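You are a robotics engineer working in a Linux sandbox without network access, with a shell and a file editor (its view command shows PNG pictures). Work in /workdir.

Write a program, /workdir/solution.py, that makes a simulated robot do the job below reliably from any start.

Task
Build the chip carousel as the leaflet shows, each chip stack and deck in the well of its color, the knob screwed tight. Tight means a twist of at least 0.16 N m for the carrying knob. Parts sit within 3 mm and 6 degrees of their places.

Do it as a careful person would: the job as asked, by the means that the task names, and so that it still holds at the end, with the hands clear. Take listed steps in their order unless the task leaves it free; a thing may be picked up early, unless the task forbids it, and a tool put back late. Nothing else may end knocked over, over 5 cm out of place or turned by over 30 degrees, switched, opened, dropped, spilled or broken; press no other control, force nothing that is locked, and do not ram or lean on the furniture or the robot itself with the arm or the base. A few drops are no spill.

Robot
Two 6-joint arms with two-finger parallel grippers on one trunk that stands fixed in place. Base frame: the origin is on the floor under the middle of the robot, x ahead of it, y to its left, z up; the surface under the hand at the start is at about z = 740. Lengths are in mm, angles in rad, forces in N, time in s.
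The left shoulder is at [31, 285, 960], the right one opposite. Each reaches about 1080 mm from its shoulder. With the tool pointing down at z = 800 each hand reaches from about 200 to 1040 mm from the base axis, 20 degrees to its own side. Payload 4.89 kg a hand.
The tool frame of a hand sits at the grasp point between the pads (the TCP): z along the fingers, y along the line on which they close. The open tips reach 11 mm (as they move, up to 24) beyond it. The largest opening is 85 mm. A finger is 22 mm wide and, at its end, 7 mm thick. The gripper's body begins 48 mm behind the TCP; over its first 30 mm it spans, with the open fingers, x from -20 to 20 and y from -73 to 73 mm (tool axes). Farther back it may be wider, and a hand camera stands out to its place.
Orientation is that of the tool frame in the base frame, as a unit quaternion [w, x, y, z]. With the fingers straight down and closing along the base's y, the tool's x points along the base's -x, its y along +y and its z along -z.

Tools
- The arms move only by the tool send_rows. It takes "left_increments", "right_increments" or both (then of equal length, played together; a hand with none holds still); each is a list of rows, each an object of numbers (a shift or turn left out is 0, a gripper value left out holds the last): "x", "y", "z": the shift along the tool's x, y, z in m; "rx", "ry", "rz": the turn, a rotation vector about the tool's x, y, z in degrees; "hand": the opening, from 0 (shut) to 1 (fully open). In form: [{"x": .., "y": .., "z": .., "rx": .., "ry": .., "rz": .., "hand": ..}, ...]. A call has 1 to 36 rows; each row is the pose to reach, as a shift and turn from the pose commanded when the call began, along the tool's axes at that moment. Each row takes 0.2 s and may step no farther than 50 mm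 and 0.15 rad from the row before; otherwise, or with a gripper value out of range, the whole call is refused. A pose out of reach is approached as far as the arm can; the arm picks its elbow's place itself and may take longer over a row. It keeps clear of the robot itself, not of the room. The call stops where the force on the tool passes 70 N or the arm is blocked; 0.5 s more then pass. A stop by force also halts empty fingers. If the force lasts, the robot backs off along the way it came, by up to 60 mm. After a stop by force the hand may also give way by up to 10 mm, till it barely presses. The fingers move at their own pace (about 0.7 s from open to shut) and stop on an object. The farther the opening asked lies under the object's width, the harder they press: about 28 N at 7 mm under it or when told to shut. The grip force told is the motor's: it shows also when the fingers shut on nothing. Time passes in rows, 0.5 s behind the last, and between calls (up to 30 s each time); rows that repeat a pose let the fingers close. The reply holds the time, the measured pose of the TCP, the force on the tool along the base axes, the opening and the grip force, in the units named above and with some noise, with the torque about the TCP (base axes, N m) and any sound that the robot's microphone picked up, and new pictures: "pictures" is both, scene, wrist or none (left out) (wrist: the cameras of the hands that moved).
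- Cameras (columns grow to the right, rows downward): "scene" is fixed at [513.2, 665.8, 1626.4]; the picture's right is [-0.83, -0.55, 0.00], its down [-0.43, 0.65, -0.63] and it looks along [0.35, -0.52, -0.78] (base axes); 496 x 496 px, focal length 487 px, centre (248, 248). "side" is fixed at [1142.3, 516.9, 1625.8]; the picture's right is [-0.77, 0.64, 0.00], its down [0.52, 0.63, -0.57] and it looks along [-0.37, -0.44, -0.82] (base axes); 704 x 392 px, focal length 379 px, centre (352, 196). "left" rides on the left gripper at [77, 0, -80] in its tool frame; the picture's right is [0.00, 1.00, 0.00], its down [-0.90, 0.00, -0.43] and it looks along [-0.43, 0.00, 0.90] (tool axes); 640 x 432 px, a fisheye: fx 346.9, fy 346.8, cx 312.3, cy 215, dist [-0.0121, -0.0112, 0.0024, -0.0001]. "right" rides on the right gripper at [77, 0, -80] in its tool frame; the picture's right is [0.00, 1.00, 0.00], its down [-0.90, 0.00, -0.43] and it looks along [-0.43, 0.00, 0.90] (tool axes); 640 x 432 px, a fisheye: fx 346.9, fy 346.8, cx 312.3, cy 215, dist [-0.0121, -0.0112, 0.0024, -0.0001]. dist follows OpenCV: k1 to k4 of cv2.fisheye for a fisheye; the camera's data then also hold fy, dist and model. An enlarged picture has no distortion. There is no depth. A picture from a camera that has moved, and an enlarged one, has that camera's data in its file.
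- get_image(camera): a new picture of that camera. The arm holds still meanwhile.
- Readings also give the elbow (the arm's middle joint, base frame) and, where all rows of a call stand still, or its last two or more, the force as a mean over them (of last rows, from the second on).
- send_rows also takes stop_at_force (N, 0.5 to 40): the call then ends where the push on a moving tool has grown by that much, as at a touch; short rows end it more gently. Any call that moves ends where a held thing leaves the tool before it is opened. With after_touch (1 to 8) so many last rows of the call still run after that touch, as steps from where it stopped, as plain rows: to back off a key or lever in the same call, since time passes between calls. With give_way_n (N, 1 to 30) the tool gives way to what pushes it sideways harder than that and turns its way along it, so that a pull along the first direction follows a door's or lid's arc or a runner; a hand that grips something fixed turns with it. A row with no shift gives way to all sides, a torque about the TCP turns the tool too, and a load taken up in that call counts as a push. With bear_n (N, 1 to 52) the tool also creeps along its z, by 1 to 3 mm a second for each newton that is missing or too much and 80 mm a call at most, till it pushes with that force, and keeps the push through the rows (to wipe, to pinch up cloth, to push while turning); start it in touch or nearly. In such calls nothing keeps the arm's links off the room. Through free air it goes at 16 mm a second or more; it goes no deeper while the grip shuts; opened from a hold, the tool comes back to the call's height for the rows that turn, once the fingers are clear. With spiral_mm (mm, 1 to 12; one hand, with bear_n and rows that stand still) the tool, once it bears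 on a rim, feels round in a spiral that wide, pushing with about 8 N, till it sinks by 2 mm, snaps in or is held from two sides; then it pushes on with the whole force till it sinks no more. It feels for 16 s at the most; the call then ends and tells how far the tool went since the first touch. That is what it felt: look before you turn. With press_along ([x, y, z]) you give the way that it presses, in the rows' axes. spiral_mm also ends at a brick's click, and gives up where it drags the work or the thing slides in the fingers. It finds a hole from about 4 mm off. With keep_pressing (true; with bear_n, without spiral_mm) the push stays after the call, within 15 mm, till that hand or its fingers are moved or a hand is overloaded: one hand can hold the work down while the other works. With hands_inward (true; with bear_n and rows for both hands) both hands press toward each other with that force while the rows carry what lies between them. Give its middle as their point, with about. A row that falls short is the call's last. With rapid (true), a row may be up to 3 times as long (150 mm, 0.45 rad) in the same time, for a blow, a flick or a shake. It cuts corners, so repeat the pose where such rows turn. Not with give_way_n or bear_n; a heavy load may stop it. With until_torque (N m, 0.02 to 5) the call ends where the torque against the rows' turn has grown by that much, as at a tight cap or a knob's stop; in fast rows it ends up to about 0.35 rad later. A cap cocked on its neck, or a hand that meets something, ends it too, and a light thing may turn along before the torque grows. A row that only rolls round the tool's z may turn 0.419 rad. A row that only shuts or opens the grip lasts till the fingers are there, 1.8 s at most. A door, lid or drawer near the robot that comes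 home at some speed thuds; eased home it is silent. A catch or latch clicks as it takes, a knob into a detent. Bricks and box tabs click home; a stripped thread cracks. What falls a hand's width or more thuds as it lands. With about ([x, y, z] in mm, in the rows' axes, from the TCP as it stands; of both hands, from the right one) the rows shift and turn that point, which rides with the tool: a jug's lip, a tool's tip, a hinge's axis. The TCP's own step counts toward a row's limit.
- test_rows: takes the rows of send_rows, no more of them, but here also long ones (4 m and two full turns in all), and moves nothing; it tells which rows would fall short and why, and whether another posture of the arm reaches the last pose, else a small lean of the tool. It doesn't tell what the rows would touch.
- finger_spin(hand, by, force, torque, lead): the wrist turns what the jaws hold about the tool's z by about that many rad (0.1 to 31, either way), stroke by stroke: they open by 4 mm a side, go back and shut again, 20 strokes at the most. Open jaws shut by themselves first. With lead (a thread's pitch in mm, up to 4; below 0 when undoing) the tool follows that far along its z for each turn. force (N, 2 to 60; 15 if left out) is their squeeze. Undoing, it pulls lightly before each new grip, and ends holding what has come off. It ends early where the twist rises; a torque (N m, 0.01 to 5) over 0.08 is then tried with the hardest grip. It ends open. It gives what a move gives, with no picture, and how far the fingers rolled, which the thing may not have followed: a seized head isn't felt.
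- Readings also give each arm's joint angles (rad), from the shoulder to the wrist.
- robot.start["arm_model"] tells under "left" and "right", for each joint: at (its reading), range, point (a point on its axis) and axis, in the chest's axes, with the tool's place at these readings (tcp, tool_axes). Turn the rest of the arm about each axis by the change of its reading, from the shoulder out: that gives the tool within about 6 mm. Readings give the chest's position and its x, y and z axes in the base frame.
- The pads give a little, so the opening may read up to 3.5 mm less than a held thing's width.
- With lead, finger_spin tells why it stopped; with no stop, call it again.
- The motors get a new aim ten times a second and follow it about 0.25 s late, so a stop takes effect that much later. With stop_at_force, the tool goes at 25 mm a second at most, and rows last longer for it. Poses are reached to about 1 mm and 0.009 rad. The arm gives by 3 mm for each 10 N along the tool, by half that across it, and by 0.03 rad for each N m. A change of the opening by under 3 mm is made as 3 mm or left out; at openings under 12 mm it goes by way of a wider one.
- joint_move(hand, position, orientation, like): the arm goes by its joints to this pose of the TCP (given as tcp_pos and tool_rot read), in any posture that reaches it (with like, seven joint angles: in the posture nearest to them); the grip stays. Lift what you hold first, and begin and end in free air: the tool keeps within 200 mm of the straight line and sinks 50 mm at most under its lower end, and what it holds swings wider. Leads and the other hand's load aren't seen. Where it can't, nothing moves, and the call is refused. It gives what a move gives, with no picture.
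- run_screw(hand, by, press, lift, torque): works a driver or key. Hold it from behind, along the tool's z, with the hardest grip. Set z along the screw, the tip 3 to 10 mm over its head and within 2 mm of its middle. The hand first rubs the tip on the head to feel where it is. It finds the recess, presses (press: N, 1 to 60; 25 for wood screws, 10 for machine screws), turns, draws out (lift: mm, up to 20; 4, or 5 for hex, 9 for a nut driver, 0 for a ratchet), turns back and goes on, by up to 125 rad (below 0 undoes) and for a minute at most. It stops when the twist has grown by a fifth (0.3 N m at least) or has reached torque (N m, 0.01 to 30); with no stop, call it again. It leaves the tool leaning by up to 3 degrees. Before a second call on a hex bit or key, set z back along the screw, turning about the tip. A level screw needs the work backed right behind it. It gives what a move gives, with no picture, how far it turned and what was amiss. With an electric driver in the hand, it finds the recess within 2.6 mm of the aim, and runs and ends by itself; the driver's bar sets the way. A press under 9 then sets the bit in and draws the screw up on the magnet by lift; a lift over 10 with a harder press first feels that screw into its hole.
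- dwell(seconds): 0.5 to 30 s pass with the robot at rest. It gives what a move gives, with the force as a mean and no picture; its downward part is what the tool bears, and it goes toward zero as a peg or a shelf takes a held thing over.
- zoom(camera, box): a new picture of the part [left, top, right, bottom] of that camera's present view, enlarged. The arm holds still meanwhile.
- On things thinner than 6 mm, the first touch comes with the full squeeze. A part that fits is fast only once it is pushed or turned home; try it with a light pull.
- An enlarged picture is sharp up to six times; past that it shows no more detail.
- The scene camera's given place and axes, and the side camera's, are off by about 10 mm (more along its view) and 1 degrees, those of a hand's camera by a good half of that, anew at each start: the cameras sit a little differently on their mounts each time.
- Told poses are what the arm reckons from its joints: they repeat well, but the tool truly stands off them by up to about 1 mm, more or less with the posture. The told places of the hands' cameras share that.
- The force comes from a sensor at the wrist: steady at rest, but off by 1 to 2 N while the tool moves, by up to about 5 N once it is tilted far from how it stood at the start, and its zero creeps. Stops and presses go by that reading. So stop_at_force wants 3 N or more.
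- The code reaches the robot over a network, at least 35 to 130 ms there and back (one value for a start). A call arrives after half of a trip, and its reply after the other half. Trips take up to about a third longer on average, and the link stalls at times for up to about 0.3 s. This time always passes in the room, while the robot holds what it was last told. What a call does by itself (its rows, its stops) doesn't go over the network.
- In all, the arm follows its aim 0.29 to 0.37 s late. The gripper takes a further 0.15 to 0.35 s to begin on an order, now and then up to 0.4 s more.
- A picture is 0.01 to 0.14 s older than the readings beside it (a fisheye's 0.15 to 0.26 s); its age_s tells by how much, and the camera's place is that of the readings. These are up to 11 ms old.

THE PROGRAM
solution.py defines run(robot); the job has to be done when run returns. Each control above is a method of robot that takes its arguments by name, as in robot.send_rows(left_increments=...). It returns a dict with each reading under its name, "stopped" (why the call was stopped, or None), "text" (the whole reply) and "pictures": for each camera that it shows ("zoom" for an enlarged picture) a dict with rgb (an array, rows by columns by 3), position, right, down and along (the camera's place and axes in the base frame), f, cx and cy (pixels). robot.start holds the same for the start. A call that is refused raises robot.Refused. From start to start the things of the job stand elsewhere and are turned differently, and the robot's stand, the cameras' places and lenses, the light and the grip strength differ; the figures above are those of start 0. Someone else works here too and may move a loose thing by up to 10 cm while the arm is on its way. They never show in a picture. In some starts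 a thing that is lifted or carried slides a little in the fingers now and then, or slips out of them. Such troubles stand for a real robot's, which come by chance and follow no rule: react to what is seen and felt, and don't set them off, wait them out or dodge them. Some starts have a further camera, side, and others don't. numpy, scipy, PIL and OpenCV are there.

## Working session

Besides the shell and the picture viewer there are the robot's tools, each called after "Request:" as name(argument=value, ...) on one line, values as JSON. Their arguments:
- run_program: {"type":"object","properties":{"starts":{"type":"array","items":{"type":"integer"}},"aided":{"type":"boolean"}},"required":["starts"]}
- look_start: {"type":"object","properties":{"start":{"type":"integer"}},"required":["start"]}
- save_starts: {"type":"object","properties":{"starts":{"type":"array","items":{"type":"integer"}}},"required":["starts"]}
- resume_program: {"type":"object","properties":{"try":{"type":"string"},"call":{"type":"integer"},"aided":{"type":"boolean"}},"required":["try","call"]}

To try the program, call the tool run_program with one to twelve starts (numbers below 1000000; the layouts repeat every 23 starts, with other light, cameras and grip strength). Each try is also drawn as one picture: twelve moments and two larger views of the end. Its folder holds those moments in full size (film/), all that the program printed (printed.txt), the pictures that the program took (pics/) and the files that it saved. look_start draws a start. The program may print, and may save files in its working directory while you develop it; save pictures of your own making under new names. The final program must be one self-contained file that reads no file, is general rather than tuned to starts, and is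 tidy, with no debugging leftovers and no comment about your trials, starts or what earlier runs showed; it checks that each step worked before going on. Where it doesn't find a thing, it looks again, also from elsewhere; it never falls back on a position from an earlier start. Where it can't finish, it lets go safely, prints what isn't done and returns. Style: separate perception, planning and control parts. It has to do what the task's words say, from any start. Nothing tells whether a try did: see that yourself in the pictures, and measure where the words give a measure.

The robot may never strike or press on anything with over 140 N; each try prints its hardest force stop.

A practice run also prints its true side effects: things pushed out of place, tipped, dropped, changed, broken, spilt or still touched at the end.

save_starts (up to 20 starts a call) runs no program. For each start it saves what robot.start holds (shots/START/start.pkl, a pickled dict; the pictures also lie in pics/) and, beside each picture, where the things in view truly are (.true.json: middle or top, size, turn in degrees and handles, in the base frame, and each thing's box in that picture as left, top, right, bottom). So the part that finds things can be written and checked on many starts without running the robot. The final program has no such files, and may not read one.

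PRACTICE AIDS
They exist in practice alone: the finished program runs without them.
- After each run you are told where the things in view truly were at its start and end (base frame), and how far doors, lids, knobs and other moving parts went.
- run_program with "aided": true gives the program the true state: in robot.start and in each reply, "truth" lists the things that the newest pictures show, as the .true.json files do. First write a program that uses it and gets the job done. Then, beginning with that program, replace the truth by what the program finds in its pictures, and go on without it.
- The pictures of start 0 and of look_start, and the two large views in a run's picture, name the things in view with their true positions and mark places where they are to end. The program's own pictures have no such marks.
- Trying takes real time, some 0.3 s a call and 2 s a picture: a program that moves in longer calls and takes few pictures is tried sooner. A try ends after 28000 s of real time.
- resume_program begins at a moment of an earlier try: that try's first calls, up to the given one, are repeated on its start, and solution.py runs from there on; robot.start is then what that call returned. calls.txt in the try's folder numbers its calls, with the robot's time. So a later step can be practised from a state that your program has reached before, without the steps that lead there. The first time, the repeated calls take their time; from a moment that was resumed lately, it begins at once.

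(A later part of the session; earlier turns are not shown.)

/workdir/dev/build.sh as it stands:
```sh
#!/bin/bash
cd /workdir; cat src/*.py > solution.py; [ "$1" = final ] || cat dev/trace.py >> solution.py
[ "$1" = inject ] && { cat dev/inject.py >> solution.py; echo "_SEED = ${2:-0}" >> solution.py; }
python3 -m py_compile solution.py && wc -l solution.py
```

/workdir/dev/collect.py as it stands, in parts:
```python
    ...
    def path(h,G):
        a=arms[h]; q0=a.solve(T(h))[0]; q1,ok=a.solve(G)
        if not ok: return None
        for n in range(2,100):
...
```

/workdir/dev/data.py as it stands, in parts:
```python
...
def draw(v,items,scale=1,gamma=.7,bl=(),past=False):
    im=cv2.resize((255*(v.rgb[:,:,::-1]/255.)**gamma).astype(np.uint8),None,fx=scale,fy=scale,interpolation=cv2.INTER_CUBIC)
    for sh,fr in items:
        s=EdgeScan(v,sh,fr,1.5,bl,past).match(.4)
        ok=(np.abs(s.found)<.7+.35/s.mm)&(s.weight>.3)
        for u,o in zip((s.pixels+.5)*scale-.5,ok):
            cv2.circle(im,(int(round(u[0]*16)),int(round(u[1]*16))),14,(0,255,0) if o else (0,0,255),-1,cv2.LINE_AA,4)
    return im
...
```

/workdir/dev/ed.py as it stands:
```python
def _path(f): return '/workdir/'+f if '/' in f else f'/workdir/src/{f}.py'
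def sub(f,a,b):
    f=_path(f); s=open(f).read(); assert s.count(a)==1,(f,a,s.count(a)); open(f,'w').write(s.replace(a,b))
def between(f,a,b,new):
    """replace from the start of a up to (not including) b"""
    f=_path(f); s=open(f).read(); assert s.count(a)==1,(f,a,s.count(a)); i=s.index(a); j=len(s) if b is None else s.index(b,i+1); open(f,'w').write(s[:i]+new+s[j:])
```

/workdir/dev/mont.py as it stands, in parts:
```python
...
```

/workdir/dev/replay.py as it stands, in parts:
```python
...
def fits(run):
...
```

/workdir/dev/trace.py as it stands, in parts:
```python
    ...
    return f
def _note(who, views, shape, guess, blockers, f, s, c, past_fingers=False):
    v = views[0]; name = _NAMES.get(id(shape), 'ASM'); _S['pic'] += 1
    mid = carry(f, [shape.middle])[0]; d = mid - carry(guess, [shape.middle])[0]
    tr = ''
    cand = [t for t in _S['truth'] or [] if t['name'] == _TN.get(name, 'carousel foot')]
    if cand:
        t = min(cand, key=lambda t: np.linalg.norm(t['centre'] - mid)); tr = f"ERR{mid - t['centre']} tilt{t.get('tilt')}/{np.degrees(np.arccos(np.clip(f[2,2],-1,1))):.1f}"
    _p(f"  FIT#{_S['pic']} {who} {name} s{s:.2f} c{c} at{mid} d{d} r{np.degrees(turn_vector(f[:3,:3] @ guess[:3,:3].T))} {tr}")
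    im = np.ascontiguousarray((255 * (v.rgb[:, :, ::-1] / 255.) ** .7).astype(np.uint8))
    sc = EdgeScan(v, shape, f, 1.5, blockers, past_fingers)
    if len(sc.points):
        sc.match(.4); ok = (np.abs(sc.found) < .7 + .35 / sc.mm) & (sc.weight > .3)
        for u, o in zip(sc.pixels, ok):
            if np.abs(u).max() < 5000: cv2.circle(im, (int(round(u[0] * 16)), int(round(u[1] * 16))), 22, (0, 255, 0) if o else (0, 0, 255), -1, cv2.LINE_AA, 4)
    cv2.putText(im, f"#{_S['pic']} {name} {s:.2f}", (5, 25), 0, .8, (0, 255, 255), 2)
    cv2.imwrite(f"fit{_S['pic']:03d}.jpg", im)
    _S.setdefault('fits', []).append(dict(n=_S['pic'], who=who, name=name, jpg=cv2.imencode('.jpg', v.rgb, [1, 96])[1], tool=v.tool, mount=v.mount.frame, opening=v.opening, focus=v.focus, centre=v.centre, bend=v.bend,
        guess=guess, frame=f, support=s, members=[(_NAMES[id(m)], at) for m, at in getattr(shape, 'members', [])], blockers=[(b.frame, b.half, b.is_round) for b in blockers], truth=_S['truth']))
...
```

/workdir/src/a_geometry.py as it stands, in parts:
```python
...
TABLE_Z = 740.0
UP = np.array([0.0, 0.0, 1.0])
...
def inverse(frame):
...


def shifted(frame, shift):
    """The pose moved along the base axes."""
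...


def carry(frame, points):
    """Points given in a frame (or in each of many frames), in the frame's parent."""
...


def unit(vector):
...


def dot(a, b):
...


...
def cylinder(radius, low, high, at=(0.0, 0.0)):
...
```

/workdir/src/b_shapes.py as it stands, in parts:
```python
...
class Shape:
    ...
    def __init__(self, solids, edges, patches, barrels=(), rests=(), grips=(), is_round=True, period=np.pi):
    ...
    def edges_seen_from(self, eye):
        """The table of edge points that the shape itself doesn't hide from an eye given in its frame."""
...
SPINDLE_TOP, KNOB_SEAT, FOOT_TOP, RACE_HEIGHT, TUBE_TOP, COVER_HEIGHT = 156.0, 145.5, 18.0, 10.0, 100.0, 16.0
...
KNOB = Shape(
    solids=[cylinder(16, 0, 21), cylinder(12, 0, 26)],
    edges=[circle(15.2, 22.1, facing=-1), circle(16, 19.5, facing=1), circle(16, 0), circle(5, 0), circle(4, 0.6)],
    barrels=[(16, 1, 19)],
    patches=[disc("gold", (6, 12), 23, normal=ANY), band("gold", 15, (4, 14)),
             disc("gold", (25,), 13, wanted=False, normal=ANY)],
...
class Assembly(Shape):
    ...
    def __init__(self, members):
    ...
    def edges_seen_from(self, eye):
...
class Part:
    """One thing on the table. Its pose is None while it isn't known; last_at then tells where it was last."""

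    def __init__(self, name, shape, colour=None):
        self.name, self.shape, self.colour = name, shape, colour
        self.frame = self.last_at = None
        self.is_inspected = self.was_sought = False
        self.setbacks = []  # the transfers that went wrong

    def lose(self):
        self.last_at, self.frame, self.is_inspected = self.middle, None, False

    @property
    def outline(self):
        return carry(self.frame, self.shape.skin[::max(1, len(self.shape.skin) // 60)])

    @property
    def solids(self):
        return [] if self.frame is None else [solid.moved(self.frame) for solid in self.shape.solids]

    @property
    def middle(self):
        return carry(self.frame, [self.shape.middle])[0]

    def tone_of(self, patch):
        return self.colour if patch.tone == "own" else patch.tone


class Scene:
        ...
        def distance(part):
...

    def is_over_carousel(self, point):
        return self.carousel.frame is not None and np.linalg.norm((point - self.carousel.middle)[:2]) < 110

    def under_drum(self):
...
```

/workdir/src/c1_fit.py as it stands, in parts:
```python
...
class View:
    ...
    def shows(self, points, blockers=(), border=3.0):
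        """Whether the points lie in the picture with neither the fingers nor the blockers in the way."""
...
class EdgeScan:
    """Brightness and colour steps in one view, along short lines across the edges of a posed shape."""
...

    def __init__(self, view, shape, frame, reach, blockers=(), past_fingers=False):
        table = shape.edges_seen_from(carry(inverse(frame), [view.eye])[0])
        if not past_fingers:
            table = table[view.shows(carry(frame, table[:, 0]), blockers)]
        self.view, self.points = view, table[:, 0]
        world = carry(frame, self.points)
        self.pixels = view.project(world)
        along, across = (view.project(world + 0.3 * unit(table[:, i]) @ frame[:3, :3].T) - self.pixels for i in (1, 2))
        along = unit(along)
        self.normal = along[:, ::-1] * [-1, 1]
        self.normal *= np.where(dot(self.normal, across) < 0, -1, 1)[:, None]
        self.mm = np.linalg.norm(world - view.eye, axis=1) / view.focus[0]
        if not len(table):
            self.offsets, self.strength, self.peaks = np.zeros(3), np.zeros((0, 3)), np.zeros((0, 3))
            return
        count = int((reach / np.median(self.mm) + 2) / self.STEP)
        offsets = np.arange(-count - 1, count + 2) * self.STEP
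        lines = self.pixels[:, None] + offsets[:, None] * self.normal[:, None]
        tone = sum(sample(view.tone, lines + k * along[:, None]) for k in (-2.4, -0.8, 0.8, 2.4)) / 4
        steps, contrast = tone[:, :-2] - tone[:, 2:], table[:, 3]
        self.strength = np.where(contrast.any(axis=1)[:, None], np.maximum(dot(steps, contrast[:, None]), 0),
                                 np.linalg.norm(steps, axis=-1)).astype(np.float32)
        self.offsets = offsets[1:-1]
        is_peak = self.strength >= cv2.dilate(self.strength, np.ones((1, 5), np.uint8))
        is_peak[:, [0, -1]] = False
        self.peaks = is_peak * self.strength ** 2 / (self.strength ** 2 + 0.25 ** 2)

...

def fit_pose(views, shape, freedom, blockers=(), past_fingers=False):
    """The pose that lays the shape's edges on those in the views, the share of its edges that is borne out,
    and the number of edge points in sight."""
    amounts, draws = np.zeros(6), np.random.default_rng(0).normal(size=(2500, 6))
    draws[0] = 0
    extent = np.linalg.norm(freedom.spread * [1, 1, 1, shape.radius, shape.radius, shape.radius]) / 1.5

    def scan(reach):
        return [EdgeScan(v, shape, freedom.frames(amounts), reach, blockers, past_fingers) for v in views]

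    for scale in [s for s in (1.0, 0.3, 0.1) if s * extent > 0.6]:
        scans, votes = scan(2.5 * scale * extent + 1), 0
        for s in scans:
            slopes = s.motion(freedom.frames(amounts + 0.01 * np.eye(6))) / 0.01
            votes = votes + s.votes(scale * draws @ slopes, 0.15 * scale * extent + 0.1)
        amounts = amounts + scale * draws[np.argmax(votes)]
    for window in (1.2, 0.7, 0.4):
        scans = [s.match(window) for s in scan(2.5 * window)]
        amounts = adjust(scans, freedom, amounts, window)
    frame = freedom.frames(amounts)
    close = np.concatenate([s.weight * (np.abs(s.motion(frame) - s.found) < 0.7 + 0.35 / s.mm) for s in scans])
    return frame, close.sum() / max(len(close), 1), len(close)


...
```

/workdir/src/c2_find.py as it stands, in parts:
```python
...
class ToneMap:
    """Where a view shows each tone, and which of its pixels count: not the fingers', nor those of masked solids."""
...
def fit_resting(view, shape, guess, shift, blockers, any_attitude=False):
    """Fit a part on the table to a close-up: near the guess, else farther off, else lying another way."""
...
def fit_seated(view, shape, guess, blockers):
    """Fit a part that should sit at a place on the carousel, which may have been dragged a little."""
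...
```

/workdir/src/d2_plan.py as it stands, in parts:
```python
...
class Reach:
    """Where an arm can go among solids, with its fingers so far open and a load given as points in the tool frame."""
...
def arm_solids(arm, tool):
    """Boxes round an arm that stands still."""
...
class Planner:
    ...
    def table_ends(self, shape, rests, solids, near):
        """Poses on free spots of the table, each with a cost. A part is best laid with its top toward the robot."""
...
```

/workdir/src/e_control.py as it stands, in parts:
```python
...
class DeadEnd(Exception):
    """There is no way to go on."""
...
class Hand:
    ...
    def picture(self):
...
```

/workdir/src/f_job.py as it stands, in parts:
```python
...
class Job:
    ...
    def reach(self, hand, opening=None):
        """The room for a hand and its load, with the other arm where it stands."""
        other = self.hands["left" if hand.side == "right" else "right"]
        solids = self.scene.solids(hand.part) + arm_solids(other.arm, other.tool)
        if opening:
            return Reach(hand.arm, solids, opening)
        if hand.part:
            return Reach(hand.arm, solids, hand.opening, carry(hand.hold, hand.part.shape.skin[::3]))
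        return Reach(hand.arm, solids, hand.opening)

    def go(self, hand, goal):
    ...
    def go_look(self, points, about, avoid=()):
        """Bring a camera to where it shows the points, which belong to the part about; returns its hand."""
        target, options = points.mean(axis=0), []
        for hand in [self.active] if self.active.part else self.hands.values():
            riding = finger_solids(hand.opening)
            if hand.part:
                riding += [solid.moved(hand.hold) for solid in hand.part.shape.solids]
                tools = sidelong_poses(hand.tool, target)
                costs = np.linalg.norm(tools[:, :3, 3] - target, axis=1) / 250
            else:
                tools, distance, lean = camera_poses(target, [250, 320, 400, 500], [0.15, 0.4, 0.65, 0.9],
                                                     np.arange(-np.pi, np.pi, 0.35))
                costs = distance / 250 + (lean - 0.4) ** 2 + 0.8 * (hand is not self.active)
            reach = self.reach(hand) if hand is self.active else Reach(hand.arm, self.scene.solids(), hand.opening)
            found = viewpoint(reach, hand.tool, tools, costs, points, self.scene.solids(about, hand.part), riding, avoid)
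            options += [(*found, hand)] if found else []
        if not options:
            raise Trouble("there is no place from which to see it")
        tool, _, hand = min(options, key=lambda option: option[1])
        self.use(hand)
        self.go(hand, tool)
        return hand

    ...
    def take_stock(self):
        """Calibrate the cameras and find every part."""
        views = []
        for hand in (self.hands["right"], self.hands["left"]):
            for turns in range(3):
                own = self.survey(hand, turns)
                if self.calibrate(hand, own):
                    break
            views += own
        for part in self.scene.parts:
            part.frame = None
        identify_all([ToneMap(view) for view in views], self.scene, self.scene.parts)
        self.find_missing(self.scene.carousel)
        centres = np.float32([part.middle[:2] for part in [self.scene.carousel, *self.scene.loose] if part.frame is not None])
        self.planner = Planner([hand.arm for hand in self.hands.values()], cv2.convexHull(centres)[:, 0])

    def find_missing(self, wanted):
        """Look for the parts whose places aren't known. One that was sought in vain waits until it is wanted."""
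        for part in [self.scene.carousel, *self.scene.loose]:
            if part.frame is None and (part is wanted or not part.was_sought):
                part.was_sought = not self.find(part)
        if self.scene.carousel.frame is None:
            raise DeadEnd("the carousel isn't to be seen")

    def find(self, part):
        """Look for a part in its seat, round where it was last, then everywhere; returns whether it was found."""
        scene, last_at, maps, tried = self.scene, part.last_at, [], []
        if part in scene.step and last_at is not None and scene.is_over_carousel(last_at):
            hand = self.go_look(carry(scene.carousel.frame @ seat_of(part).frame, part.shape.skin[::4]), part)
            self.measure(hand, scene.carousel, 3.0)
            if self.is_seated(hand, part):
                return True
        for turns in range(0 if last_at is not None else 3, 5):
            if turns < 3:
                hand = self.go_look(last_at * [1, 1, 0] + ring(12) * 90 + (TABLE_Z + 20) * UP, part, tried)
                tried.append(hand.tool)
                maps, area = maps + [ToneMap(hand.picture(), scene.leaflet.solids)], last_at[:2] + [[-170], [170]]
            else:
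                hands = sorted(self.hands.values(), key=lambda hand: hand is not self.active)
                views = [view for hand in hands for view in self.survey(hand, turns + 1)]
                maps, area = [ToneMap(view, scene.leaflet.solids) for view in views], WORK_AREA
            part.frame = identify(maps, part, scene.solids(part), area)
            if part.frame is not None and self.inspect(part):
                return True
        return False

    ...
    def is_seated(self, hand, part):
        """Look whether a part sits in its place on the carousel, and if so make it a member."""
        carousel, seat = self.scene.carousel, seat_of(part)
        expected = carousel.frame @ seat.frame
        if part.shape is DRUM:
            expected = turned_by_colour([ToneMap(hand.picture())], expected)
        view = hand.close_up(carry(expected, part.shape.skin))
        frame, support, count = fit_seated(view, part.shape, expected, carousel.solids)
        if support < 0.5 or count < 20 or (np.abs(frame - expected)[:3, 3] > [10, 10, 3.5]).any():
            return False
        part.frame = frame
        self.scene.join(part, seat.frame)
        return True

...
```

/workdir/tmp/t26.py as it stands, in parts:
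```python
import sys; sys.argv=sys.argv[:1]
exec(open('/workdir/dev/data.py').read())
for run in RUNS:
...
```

```bash
cd /workdir; OMP_NUM_THREADS=1 OPENBLAS_NUM_THREADS=1 python3 tmp/t21.py rest > tmp/rest_before.txt 2>&1 &
cd /workdir; sleep 3; python3 - <<'E'
exec(open('/workdir/dev/ed.py').read())
sub('c1_fit','''    def __init__(self, view, shape, frame, reach, blockers=(), past_fingers=False):
        table = shape.edges_seen_from(carry(inverse(frame), [view.eye])[0])
        if not past_fingers:
            table = table[view.shows(carry(frame, table[:, 0]), blockers)]
''','''    def __init__(self, view, shape, frame, reach, blockers=()):
        eye = carry(inverse(frame), [view.eye])[0]
        table = shape.edges_seen_from(eye)
        is_end_on = np.abs(dot(table[:, 1], unit(eye - table[:, 0]))) > 0.95
        table = table[view.shows(carry(frame, table[:, 0]), blockers) & ~is_end_on]
''')
sub('c1_fit','def fit_pose(views, shape, freedom, blockers=(), past_fingers=False):','def fit_pose(views, shape, freedom, blockers=()):')
sub('c1_fit','reach, blockers, past_fingers) for v in views]','reach, blockers) for v in views]')
sub('dev/trace.py','f, s, c, past_fingers=False):','f, s, c):')
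sub('dev/trace.py','1.5, blockers, past_fingers)','1.5, blockers)')
sub('dev/data.py','EdgeScan(v,sh,fr,1.5,bl,past)','EdgeScan(v,sh,fr,1.5,bl)')
E
OMP_NUM_THREADS=1 OPENBLAS_NUM_THREADS=1 python3 tmp/t21.py seat,held;  wait; cat tmp/rest_before.txt; grep -n "seat:" runs/016_*/trace.txt runs/015_*/trace.txt runs/014_*/trace.txt | grep -E " s0\.[0-6]" | cut -c1-170
```

```text
/013_start31 93 seat:is_seated STACK 0.84 0.91 118 [ 0.48 -0.37  0.24] [ 1.67  0.13 -0.33] 1.6
/013_start58 89 seat:is_seated STACK 0.92 0.94 118 [-0.22  0.02  0.27] [ 2.3   0.13 -1.21] 2.8
s/012_start0 29 seat:is_seated DECK 0.96 0.95 53 [-1.54 -0.93  1.47] [-2.51 -1.5   1.93] 1.3
held:measure_hold COVER 18 sup [0.85 0.89] [0.84 0.87] err [0.76 1.39] [0.77 1.39]
held:measure_hold DECK 34 sup [0.8  0.92] [0.77 0.93] err [1.25 2.81] [1.28 2.87]
held:measure_hold DRUM 22 sup [0.72 0.81] [0.76 0.81] err [1.04 2.28] [1.07 2.28]
held:measure_hold KNOB 17 sup [0.76 0.86] [0.8  0.86] err [1.05 2.28] [1.06 2.36]
held:measure_hold RACE 21 sup [0.67 0.78] [0.69 0.77] err [0.94 2.02] [0.95 2.  ]
held:measure_hold STACK 148 sup [0.58 0.86] [0.58 0.87] err [1.08 3.25] [1.08 3.25]
seat:is_seated COVER 8 sup [0.84 0.89] [0.83 0.88] err [0.83 1.57] [0.83 1.58]
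seat:is_seated DECK 16 sup [0.94 0.96] [0.94 0.96] err [1.38 2.43] [1.9  3.51]
seat:is_seated DRUM 8 sup [0.84 0.87] [0.83 0.86] err [0.72 1.52] [0.71 1.53]
seat:is_seated KNOB 8 sup [0.83 0.88] [0.75 0.87] err [1.5  2.72] [1.5 2.7]
seat:is_seated RACE 8 sup [0.88 0.93] [0.9  0.91] err [1.08 1.73] [1.03 1.75]
seat:is_seated STACK 48 sup [0.68 0.92] [0.68 0.93] err [1.31 2.43] [1.3 2.6]
84.201769945
/013_start31 33 rest:measure DECK 0.75 0.89 121 [ 0.92 -0.83  1.75] [ 0.44 -0.69 -1.73] 0.2
/013_start58 111 rest:measure KNOB 0.09 0.1 73 [66.78 63.39  0.21] [70.34 60.    0.23] 0.0
rest:inspect COVER 8 sup [0.89 0.92] [0.88 0.91] err [0.68 1.59] [0.68 1.59]
rest:inspect DECK 16 sup [0.75 0.88] [0.73 0.86] err [1.3  1.81] [1.15 1.72]
rest:inspect DRUM 8 sup [0.73 0.77] [0.73 0.77] err [0.72 1.51] [0.72 1.51]
rest:inspect KNOB 9 sup [0.7  0.72] [0.68 0.72] err [0.47 1.31] [0.47 1.32]
rest:inspect RACE 8 sup [0.88 0.9 ] [0.88 0.9 ] err [0.78 1.25] [0.78 1.25]
rest:inspect STACK 49 sup [0.75 0.88] [0.75 0.88] err [0.96 2.08] [0.96 2.09]
rest:measure ASM 184 sup [0.56 0.74] [0.56 0.75] err [1.08 3.96] [1.09 3.96]
rest:measure COVER 16 sup [0.87 0.9 ] [0.85 0.89] err [0.74 1.77] [0.75 1.77]
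rest:measure DECK 36 sup [0.75 0.93] [0.86 0.93] err [1.07 2.16] [1.03 2.45]
rest:measure DRUM 16 sup [0.77 0.83] [0.77 0.83] err [0.64 1.46] [0.64 1.45]
rest:measure KNOB 20 sup [0.09 0.76] [0.1  0.76] err [ 0.81 92.07] [ 0.81 92.46]
rest:measure RACE 16 sup [0.71 0.77] [0.72 0.77] err [0.81 2.05] [0.81 2.08]
rest:measure STACK 200 sup [0.54 0.87] [0.55 0.87] err [1.12 4.68] [1.13 4.69]
193.78410627099998
runs/016_start23/trace.txt:432:  FIT#84 seat:is_seated STACK s0.45 c202 at[767.7  -1.1 812.6] d[-8.7  1.8 -2.6] r[ 0.4 -1.1 -0. ] ERR[ 80.7 -92.1  52.6] tilt90/1.2
runs/016_start24/trace.txt:156:  FIT#27 seat:is_seated DECK s0.39 c114 at[698.4  10.6 821.2] d[ -7.  -10.4   2.1] r[ 0.5 -0.6 -0. ] ERR[61.4 75.6 36.2] tilt0/0.8
runs/016_start27/trace.txt:138:  FIT#25 seat:is_seated DECK s0.43 c113 at[788.8 188.4 819.7] d[9.1 2.3 0.3] r[1.3 2.3 0. ] ERR[129.8 157.4  50.7] tilt90/2.6
runs/016_start27/trace.txt:260:  FIT#50 seat:is_seated STACK s0.50 c152 at[713.8 135.6 815.6] d[-2.7 -0.9 -0.3] r[ 0.6 -1.1 -0. ] ERR[131.8 -82.4  55.6] tilt90/1.3
runs/016_start28/trace.txt:479:  FIT#89 seat:is_seated STACK s0.33 c177 at[824.  147.6 815.8] d[-4.7  6.1  0.8] r[-2.1 -0.5 -0. ] ERR[40.  66.6  0.8] tilt0/2.1
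runs/016_start29/trace.txt:698:  FIT#137 seat:is_seated KNOB s0.48 c37 at[703.6 150.9 896.3] d[-1.8  0.8 -2.1] r[-0.3  0.4 -0. ] ERR[-101.4   47.9  142.3] tilt167/0.5
```

```bash
cd /workdir; python3 - <<'E'
exec(open('/workdir/dev/ed.py').read())
sub('c1_fit','''        is_end_on = np.abs(dot(table[:, 1], unit(eye - table[:, 0]))) > 0.95
        table = table[view.shows(carry(frame, table[:, 0]), blockers) & ~is_end_on]
''','''        table = table[view.shows(carry(frame, table[:, 0]), blockers)]
        self.lengths = np.linalg.norm(np.cross(table[:, 1], unit(eye - table[:, 0])), axis=1)  # as foreshortened
''')
sub('c1_fit','''    return frame, close.sum() / max(len(close), 1), len(close)
''','''    lengths = np.concatenate([s.lengths for s in scans])
    return frame, close @ lengths / max(lengths.sum(), 1), len(close)
''')
E
cat > tmp/t27.py <<'E'
import sys; sys.argv=sys.argv[:1]
exec(open('/workdir/dev/replay.py').read())
for run,n in (('016_start23',84),('016_start24',27),('016_start27',25),('016_start27',50),('016_start28',89),('016_start29',137)):
    d=fits(run)[n]; f,s,c=fit_seated(d['view'](),d['shape'](),d['guess'],d['bl']); print(run,n,d['name'],round(d['support'],2),round(s,2),c,(f-d['guess'])[:3,3])
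for run in sorted(glob.glob('/workdir/runs/01[456]_*')):
    try: F=fits(os.path.basename(run))
    except Exception: continue
    for d in F.values():
        if d['name']=='KNOB' and 'inspect' in d['who']:
            f,s,c=fit_resting(d['view'](),KNOB,d['guess'],5.0,d['bl'],True)
            t=[t.get('tilt') for t in d['truth'] or [] if t['name']=='carrying knob']
            if f[2,2]<.9 or d['frame'][2,2]<.9 or (t and t[0]>10): print(run[-12:],d['n'],round(d['support'],2),round(s,2),c,d['frame'][2,2].round(1),f[2,2].round(1),t)
E
(OMP_NUM_THREADS=1 OPENBLAS_NUM_THREADS=1 python3 tmp/t21.py seat,held > tmp/o1.txt 2>&1 &  OMP_NUM_THREADS=1 OPENBLAS_NUM_THREADS=1 python3 tmp/t27.py; wait; cat tmp/o1.txt)
```

```text
016_start23 84 STACK 0.45 0.36 166 [2.89 0.93 1.31]
016_start24 27 DECK 0.39 0.53 104 [-1.76  5.94  1.17]
016_start27 25 DECK 0.43 0.51 110 [ 8.72 -0.03  0.92]
016_start27 50 STACK 0.5 0.39 154 [-2.66 -0.92 -0.23]
016_start28 89 STACK 0.33 0.29 178 [-4.51  6.15  0.71]
016_start29 137 KNOB 0.48 0.49 37 [-1.93  0.71 -1.84]
014_start113 118 0.61 0.83 106 1.0 -1.0 []
015_start109 123 0.82 0.81 106 -1.0 -1.0 [180]
/016_start29 139 0.5 0.58 101 0.0 -1.0 [167]
/016_start29 141 0.61 0.63 57 0.0 0.0 [167]
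/016_start30 135 0.81 0.81 107 -1.0 -1.0 [180]
/016_start30 139 0.76 0.73 103 -1.0 -1.0 [180]
held:measure_hold COVER 18 sup [0.85 0.89] [0.83 0.87] err [0.76 1.39] [0.77 1.39]
held:measure_hold DECK 34 sup [0.8  0.92] [0.7  0.92] err [1.25 2.81] [1.28 2.87]
held:measure_hold DRUM 22 sup [0.72 0.81] [0.76 0.81] err [1.04 2.28] [1.07 2.28]
held:measure_hold KNOB 17 sup [0.76 0.86] [0.79 0.86] err [1.05 2.28] [1.06 2.36]
held:measure_hold RACE 21 sup [0.67 0.78] [0.67 0.77] err [0.94 2.02] [0.94 1.99]
held:measure_hold STACK 148 sup [0.58 0.86] [0.58 0.87] err [1.08 3.25] [1.09 3.25]
seat:is_seated COVER 8 sup [0.84 0.89] [0.83 0.88] err [0.83 1.57] [0.83 1.58]
seat:is_seated DECK 16 sup [0.94 0.96] [0.94 0.96] err [1.38 2.43] [1.4  2.51]
seat:is_seated DRUM 8 sup [0.84 0.87] [0.83 0.86] err [0.72 1.52] [0.71 1.53]
seat:is_seated KNOB 8 sup [0.83 0.88] [0.78 0.87] err [1.5  2.72] [1.5 2.7]
seat:is_seated RACE 8 sup [0.88 0.93] [0.89 0.91] err [1.08 1.73] [1.03 1.75]
seat:is_seated STACK 48 sup [0.68 0.92] [0.67 0.92] err [1.31 2.43] [1.29 2.28]
78.871447918
```

```bash
cd /workdir; python3 - <<'E'
exec(open('/workdir/dev/ed.py').read())
sub('f_job','if support < 0.5 or count < 20 or (np.abs','if support < 0.6 or count < 20 or (np.abs')
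sub('b_shapes','''        return self.carousel.frame is not None and np.linalg.norm((point - self.carousel.middle)[:2]) < 110
''','''        if self.carousel.frame is None:
            return any(solid.distance(point * [1, 1, 0] + TABLE_Z * UP) < 10 for solid in self.unsure)
        return np.linalg.norm((point - self.carousel.middle)[:2]) < 110
''')
sub('b_shapes','''    def is_over_carousel(self, point):''','''    @property
    def unsure(self):
        """The space in which the carousel may be while it is lost from sight, as a list of solids."""
        is_lost = self.carousel.frame is None and self.carousel.last_at is not None
        return [cylinder(200, TABLE_Z, TABLE_Z + SPINDLE_TOP, self.carousel.last_at)] if is_lost else []

    def is_over_carousel(self, point):''')
sub('f_job','''        solids = self.scene.solids(hand.part) + arm_solids(other.arm, other.tool)
''','''        solids = self.scene.solids(hand.part) + self.scene.unsure + arm_solids(other.arm, other.tool)
''')
sub('f_job','''            reach = self.reach(hand) if hand is self.active else Reach(hand.arm, self.scene.solids(), hand.opening)
''','''            reach = (self.reach(hand) if hand is self.active
                     else Reach(hand.arm, self.scene.solids() + self.scene.unsure, hand.opening))
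''')
sub('f_job','''        for turns in range(0 if last_at is not None else 3, 5):
''','''        for turns in range(0 if last_at is not None else 3, 3 if self.active.part else 5):
''')
sub('f_job','''                maps, area = maps + [ToneMap(hand.picture(), scene.leaflet.solids)], last_at[:2] + [[-170], [170]]
''','''                maps.append(ToneMap(hand.picture(), scene.leaflet.solids + (hand.part.solids if hand.part else [])))
                area = last_at[:2] + [[-170], [170]]
''')
sub('f_job','''        if hand.part:
            rest = shifted(self.taken_from, -self.taken_from[:3, 3] * [1, 1, 0] - TABLE_Z * UP)
            ends, costs = self.planner.table_ends(hand.part.shape, rest[None], self.scene.solids(hand.part), self.taken_from[:3, 3])
''','''        if hand.part and self.scene.carousel.frame is None:
            self.find(self.scene.carousel)
        if hand.part:
            rest = shifted(self.taken_from, -self.taken_from[:3, 3] * [1, 1, 0] - TABLE_Z * UP)
            solids = self.scene.solids(hand.part) + self.scene.unsure
            ends, costs = self.planner.table_ends(hand.part.shape, rest[None], solids, self.taken_from[:3, 3])
''')
E
grep -n "INJECT\|!!" runs/016_*/trace.txt | cut -c1-150 | head -80
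```

```text
runs/016_start23/trace.txt:49:INJECT ball race [657.6 134.5 902.9]
runs/016_start23/trace.txt:50:!! set_in dropped
runs/016_start23/trace.txt:76:!! set_in the carousel isn't where it was
runs/016_start23/trace.txt:139:INJECT drum [734.3 391.1 919.1]
runs/016_start23/trace.txt:140:!! set_in dropped
runs/016_start23/trace.txt:321:INJECT green stack [666.4 127.  823.8]
runs/016_start23/trace.txt:322:!! pick dropped
runs/016_start23/trace.txt:425:INJECT red stack [733.9  11.7 911.7]
runs/016_start23/trace.txt:426:!! set_in dropped
runs/016_start23/trace.txt:508:INJECT black stack [ 936.9 -155.8  844.7]
runs/016_start23/trace.txt:509:!! set_down dropped
runs/016_start23/trace.txt:607:INJECT white stack [ 659.8 -126.   861.8]
runs/016_start23/trace.txt:608:!! set_down dropped
runs/016_start23/trace.txt:738:INJECT cover [936.2 278.9 795.6]
runs/016_start23/trace.txt:739:!! pick dropped
runs/016_start23/trace.txt:792:INJECT knob [953.9 123.4 783.7]
runs/016_start23/trace.txt:793:!! pick dropped
runs/016_start23/trace.txt:837:INJECT carousel [-56.5  73.5   0. ]
runs/016_start23/trace.txt:840:!! set_in the carousel isn't where it was
runs/016_start24/trace.txt:49:INJECT ball race [608.1 204.7 898.9]
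runs/016_start24/trace.txt:50:!! set_in dropped
runs/016_start24/trace.txt:149:INJECT red deck [675.5 -20.5 932.3]
runs/016_start24/trace.txt:150:!! set_in dropped
runs/016_start24/trace.txt:241:INJECT red stack [866.1  50.3 814.6]
runs/016_start24/trace.txt:242:!! pick dropped
runs/016_start24/trace.txt:288:INJECT carousel [-29.3  81.8   0. ]
runs/016_start24/trace.txt:291:!! set_in the carousel isn't where it was
runs/016_start24/trace.txt:355:INJECT white stack [511.9  29.3 791.9]
runs/016_start24/trace.txt:356:!! pick dropped
runs/016_start24/trace.txt:493:INJECT yellow stack [ 650.2 -183.8  790.5]
runs/016_start24/trace.txt:494:!! pick dropped
runs/016_start24/trace.txt:648:INJECT blue stack [771.3 -56.4 937.3]
runs/016_start24/trace.txt:649:!! set_in dropped
runs/016_start25/trace.txt:116:INJECT red deck [ 517.  -202.3  923.7]
runs/016_start25/trace.txt:117:!! set_in dropped
runs/016_start26/trace.txt:48:!! set_in it slipped out of the fingers
runs/016_start26/trace.txt:107:INJECT drum [748.9 440.2 957.5]
runs/016_start26/trace.txt:108:!! set_in dropped
runs/016_start26/trace.txt:202:INJECT blue deck [581.4 245.3 955. ]
runs/016_start26/trace.txt:203:!! set_in dropped
runs/016_start27/trace.txt:131:INJECT red deck [740.5 126.3 919.2]
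runs/016_start27/trace.txt:132:!! set_in dropped
runs/016_start27/trace.txt:253:INJECT green stack [755.5 126.1 947. ]
runs/016_start27/trace.txt:254:!! set_down dropped
runs/016_start27/trace.txt:334:INJECT blue stack [920.7  82.1 895.4]
runs/016_start27/trace.txt:335:!! set_down dropped
runs/016_start27/trace.txt:463:INJECT black stack [696.1  -6.5 822.8]
runs/016_start27/trace.txt:464:!! pick dropped
runs/016_start27/trace.txt:575:INJECT white stack [ 593.9 -115.9  802.2]
runs/016_start27/trace.txt:576:!! pick dropped
runs/016_start27/trace.txt:654:INJECT cover [887.  358.1 797.8]
runs/016_start27/trace.txt:655:!! pick dropped
runs/016_start27/trace.txt:705:!! pick the knob isn't where it was
runs/016_start27/trace.txt:728:INJECT carousel [ 40.  -48.5   0. ]
runs/016_start27/trace.txt:731:!! set_in the carousel isn't where it was
runs/016_start28/trace.txt:159:INJECT red deck [ 920.1 -195.8  849.2]
runs/016_start28/trace.txt:160:!! pick dropped
runs/016_start28/trace.txt:298:INJECT green stack [600.6 284.7 885. ]
runs/016_start28/trace.txt:299:!! set_down dropped
runs/016_start28/trace.txt:345:INJECT carousel [-80.1  31.4   0. ]
runs/016_start28/trace.txt:348:!! set_in the carousel isn't where it was
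runs/016_start28/trace.txt:373:!! pick the green stack isn't where it was
runs/016_start28/trace.txt:472:INJECT yellow stack [684.2  88.3 934. ]
runs/016_start28/trace.txt:473:!! set_in dropped
runs/016_start29/trace.txt:149:INJECT carousel [-68.3   4.    0. ]
runs/016_start29/trace.txt:152:!! set_in the carousel isn't where it was
runs/016_start29/trace.txt:290:INJECT blue stack [711.3 -54.  824. ]
runs/016_start29/trace.txt:291:!! pick dropped
runs/016_start29/trace.txt:445:INJECT yellow stack [617.1 -34.  993.4]
runs/016_start29/trace.txt:446:!! set_in dropped
runs/016_start29/trace.txt:582:INJECT white stack [ 545.8 -106.5  856.2]
runs/016_start29/trace.txt:583:!! set_down dropped
runs/016_start29/trace.txt:691:INJECT knob [761.7 115.8 915.1]
runs/016_start29/trace.txt:692:!! set_in dropped
runs/016_start30/trace.txt:82:INJECT drum [787.7 274.8 961.6]
runs/016_start30/trace.txt:83:!! set_in dropped
runs/016_start30/trace.txt:184:INJECT blue deck [ 781.9 -162.7  851.6]
runs/016_start30/trace.txt:185:!! set_down dropped
runs/016_start30/trace.txt:269:INJECT green stack [649.5 145.4 823.3]
runs/016_start30/trace.txt:270:!! pick dropped
```

```bash
cd /workdir; python3 - <<'E'
exec(open('/workdir/dev/ed.py').read())
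sub('b_shapes','''        if self.carousel.frame is None:
            return any(solid.distance(point * [1, 1, 0] + TABLE_Z * UP) < 10 for solid in self.unsure)
        return np.linalg.norm((point - self.carousel.middle)[:2]) < 110
''','''        middle, radius = (self.carousel.last_at, 210) if self.unsure else (self.carousel.middle, 110)
        return np.linalg.norm((point - middle)[:2]) < radius
''')
sub('f_job','''        for part in [self.scene.carousel, *self.scene.loose]:
            if part.frame is None and (part is wanted or not part.was_sought):
                part.was_sought = not self.find(part)
        if self.scene.carousel.frame is None:
            raise DeadEnd("the carousel isn't to be seen")
''','''        if self.scene.carousel.frame is None and not self.find(self.scene.carousel):
            raise DeadEnd("the carousel isn't to be seen")
        for part in list(self.scene.loose):
            if part.frame is None and (part is wanted or not part.was_sought):
                part.was_sought = not self.find(part)
''')
sub('f_job','def find_missing(self, wanted):','def find_missing(self, wanted=None):')
sub('f_job','self.find_missing(self.scene.carousel)','self.find_missing()')
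sub('f_job','if part in scene.step and last_at is not None and scene.is_over_carousel(last_at):','if last_at is not None and part in scene.step and scene.is_over_carousel(last_at):')
E
dev/build.sh
```

```text
2009 solution.py
```

Request:
run_program(starts=[109,113], aided=true)

```text
start 109: the program ran to its end; ended at 1331 s after 557 calls; force stops 0; side effects: none; picture: runs/017_start109/film.png
truly, at the start (base frame, mm): carousel foot middle [805.0, 250.0, 818.0], turned -90.0 degrees; ball race middle [707.0, 440.0, 745.0], turned 61.0 degrees; chip stack middle [875.0, 101.0, 760.0], turned -46.0 degrees; chip stack middle [985.0, 55.0, 760.0], turned -42.0 degrees; chip stack middle [734.0, 91.0, 760.0], turned 28.0 degrees; chip stack middle [790.0, 1.0, 760.0], turned -130.0 degrees; chip stack middle [697.0, -72.0, 760.0], turned -73.0 degrees; chip stack middle [611.0, 196.0, 760.0], turned 4.0 degrees; card deck middle [1062.0, -70.0, 785.0], turned 178.0 degrees; card deck middle [608.0, 37.0, 785.0], turned 107.0 degrees; chip drum middle [837.0, 617.0, 790.0], turned 176.0 degrees; deck cover middle [971.0, 380.0, 748.0], turned -86.0 degrees; carrying knob middle [876.0, -168.0, 753.0], turned -174.0 degrees
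truly, at the end (base frame, mm): carousel foot middle [805.0, 250.0, 818.0], turned -90.0 degrees; ball race middle [804.0, 250.0, 763.0], turned 47.0 degrees; chip stack middle [734.0, 268.0, 815.0], turned 23.0 degrees; chip stack middle [754.0, 198.0, 815.0], turned -58.0 degrees; chip stack middle [825.0, 178.0, 815.0], turned -10.0 degrees; chip stack middle [877.0, 232.0, 815.0], turned -157.0 degrees; chip stack middle [857.0, 304.0, 815.0], turned -123.0 degrees; chip stack middle [785.0, 321.0, 815.0], turned 132.0 degrees; card deck middle [812.0, 278.0, 819.0], turned -14.0 degrees; card deck middle [798.0, 222.0, 819.0], turned 165.0 degrees; chip drum middle [805.0, 250.0, 818.0], turned 166.0 degrees; deck cover middle [805.0, 250.0, 876.0], turned -91.0 degrees; carrying knob middle [805.0, 250.0, 898.0], turned -163.0 degrees
drum: the drum isn't where it was
The carousel is built and its knob is tight.
calls 557 cpu 92

start 113: the program ran to its end; ended at 1101 s after 497 calls; force stops 0; side effects: none; picture: runs/017_start113/film.png
truly, at the start (base frame, mm): carousel foot middle [755.0, 100.0, 818.0], turned -90.0 degrees; ball race middle [596.0, 267.0, 745.0], turned 71.0 degrees; chip stack middle [767.0, -179.0, 760.0], turned -54.0 degrees; chip stack middle [592.0, 122.0, 760.0], turned -117.0 degrees; chip stack middle [938.0, -93.0, 760.0], turned -152.0 degrees; chip stack middle [642.0, -241.0, 760.0], turned -143.0 degrees; chip stack middle [559.0, 33.0, 760.0], turned 86.0 degrees; chip stack middle [772.0, -73.0, 760.0], turned -64.0 degrees; card deck middle [867.0, -141.0, 785.0], turned -147.0 degrees; card deck middle [597.0, -38.0, 785.0], turned 154.0 degrees; chip drum middle [672.0, 458.0,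 790.0], turned -57.0 degrees; deck cover middle [896.0, 260.0, 748.0], turned -85.0 degrees; carrying knob middle [899.0, 46.0, 753.0], turned -30.0 degrees
truly, at the end (base frame, mm): carousel foot middle [755.0, 100.0, 818.0], turned -90.0 degrees; ball race middle [755.0, 100.0, 763.0], turned 71.0 degrees; chip stack middle [739.0, 28.0, 815.0], turned 137.0 degrees; chip stack middle [809.0, 50.0, 815.0], turned 167.0 degrees; chip stack middle [826.0, 122.0, 815.0], turned -158.0 degrees; chip stack middle [771.0, 173.0, 815.0], turned 108.0 degrees; chip stack middle [701.0, 151.0, 815.0], turned 166.0 degrees; chip stack middle [684.0, 78.0, 815.0], turned -179.0 degrees; card deck middle [727.0, 107.0, 819.0], turned -103.0 degrees; card deck middle [784.0, 94.0, 819.0], turned -103.0 degrees; chip drum middle [755.0, 100.0, 818.0], turned -103.0 degrees; deck cover middle [755.0, 100.0, 876.0], turned -104.0 degrees; carrying knob middle [755.0, 100.0, 898.0], turned -67.0 degrees
The carousel is built and its knob is tight.
calls 497 cpu 84
```

```bash
cd /workdir; dev/build.sh inject 0; echo "_RATE = {'RACE': .3, 'DRUM': .0, 'DECK': .15, 'STACK': .08, 'COVER': .3, 'KNOB': 1.0}" >> solution.py
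```

```text
2044 solution.py
```

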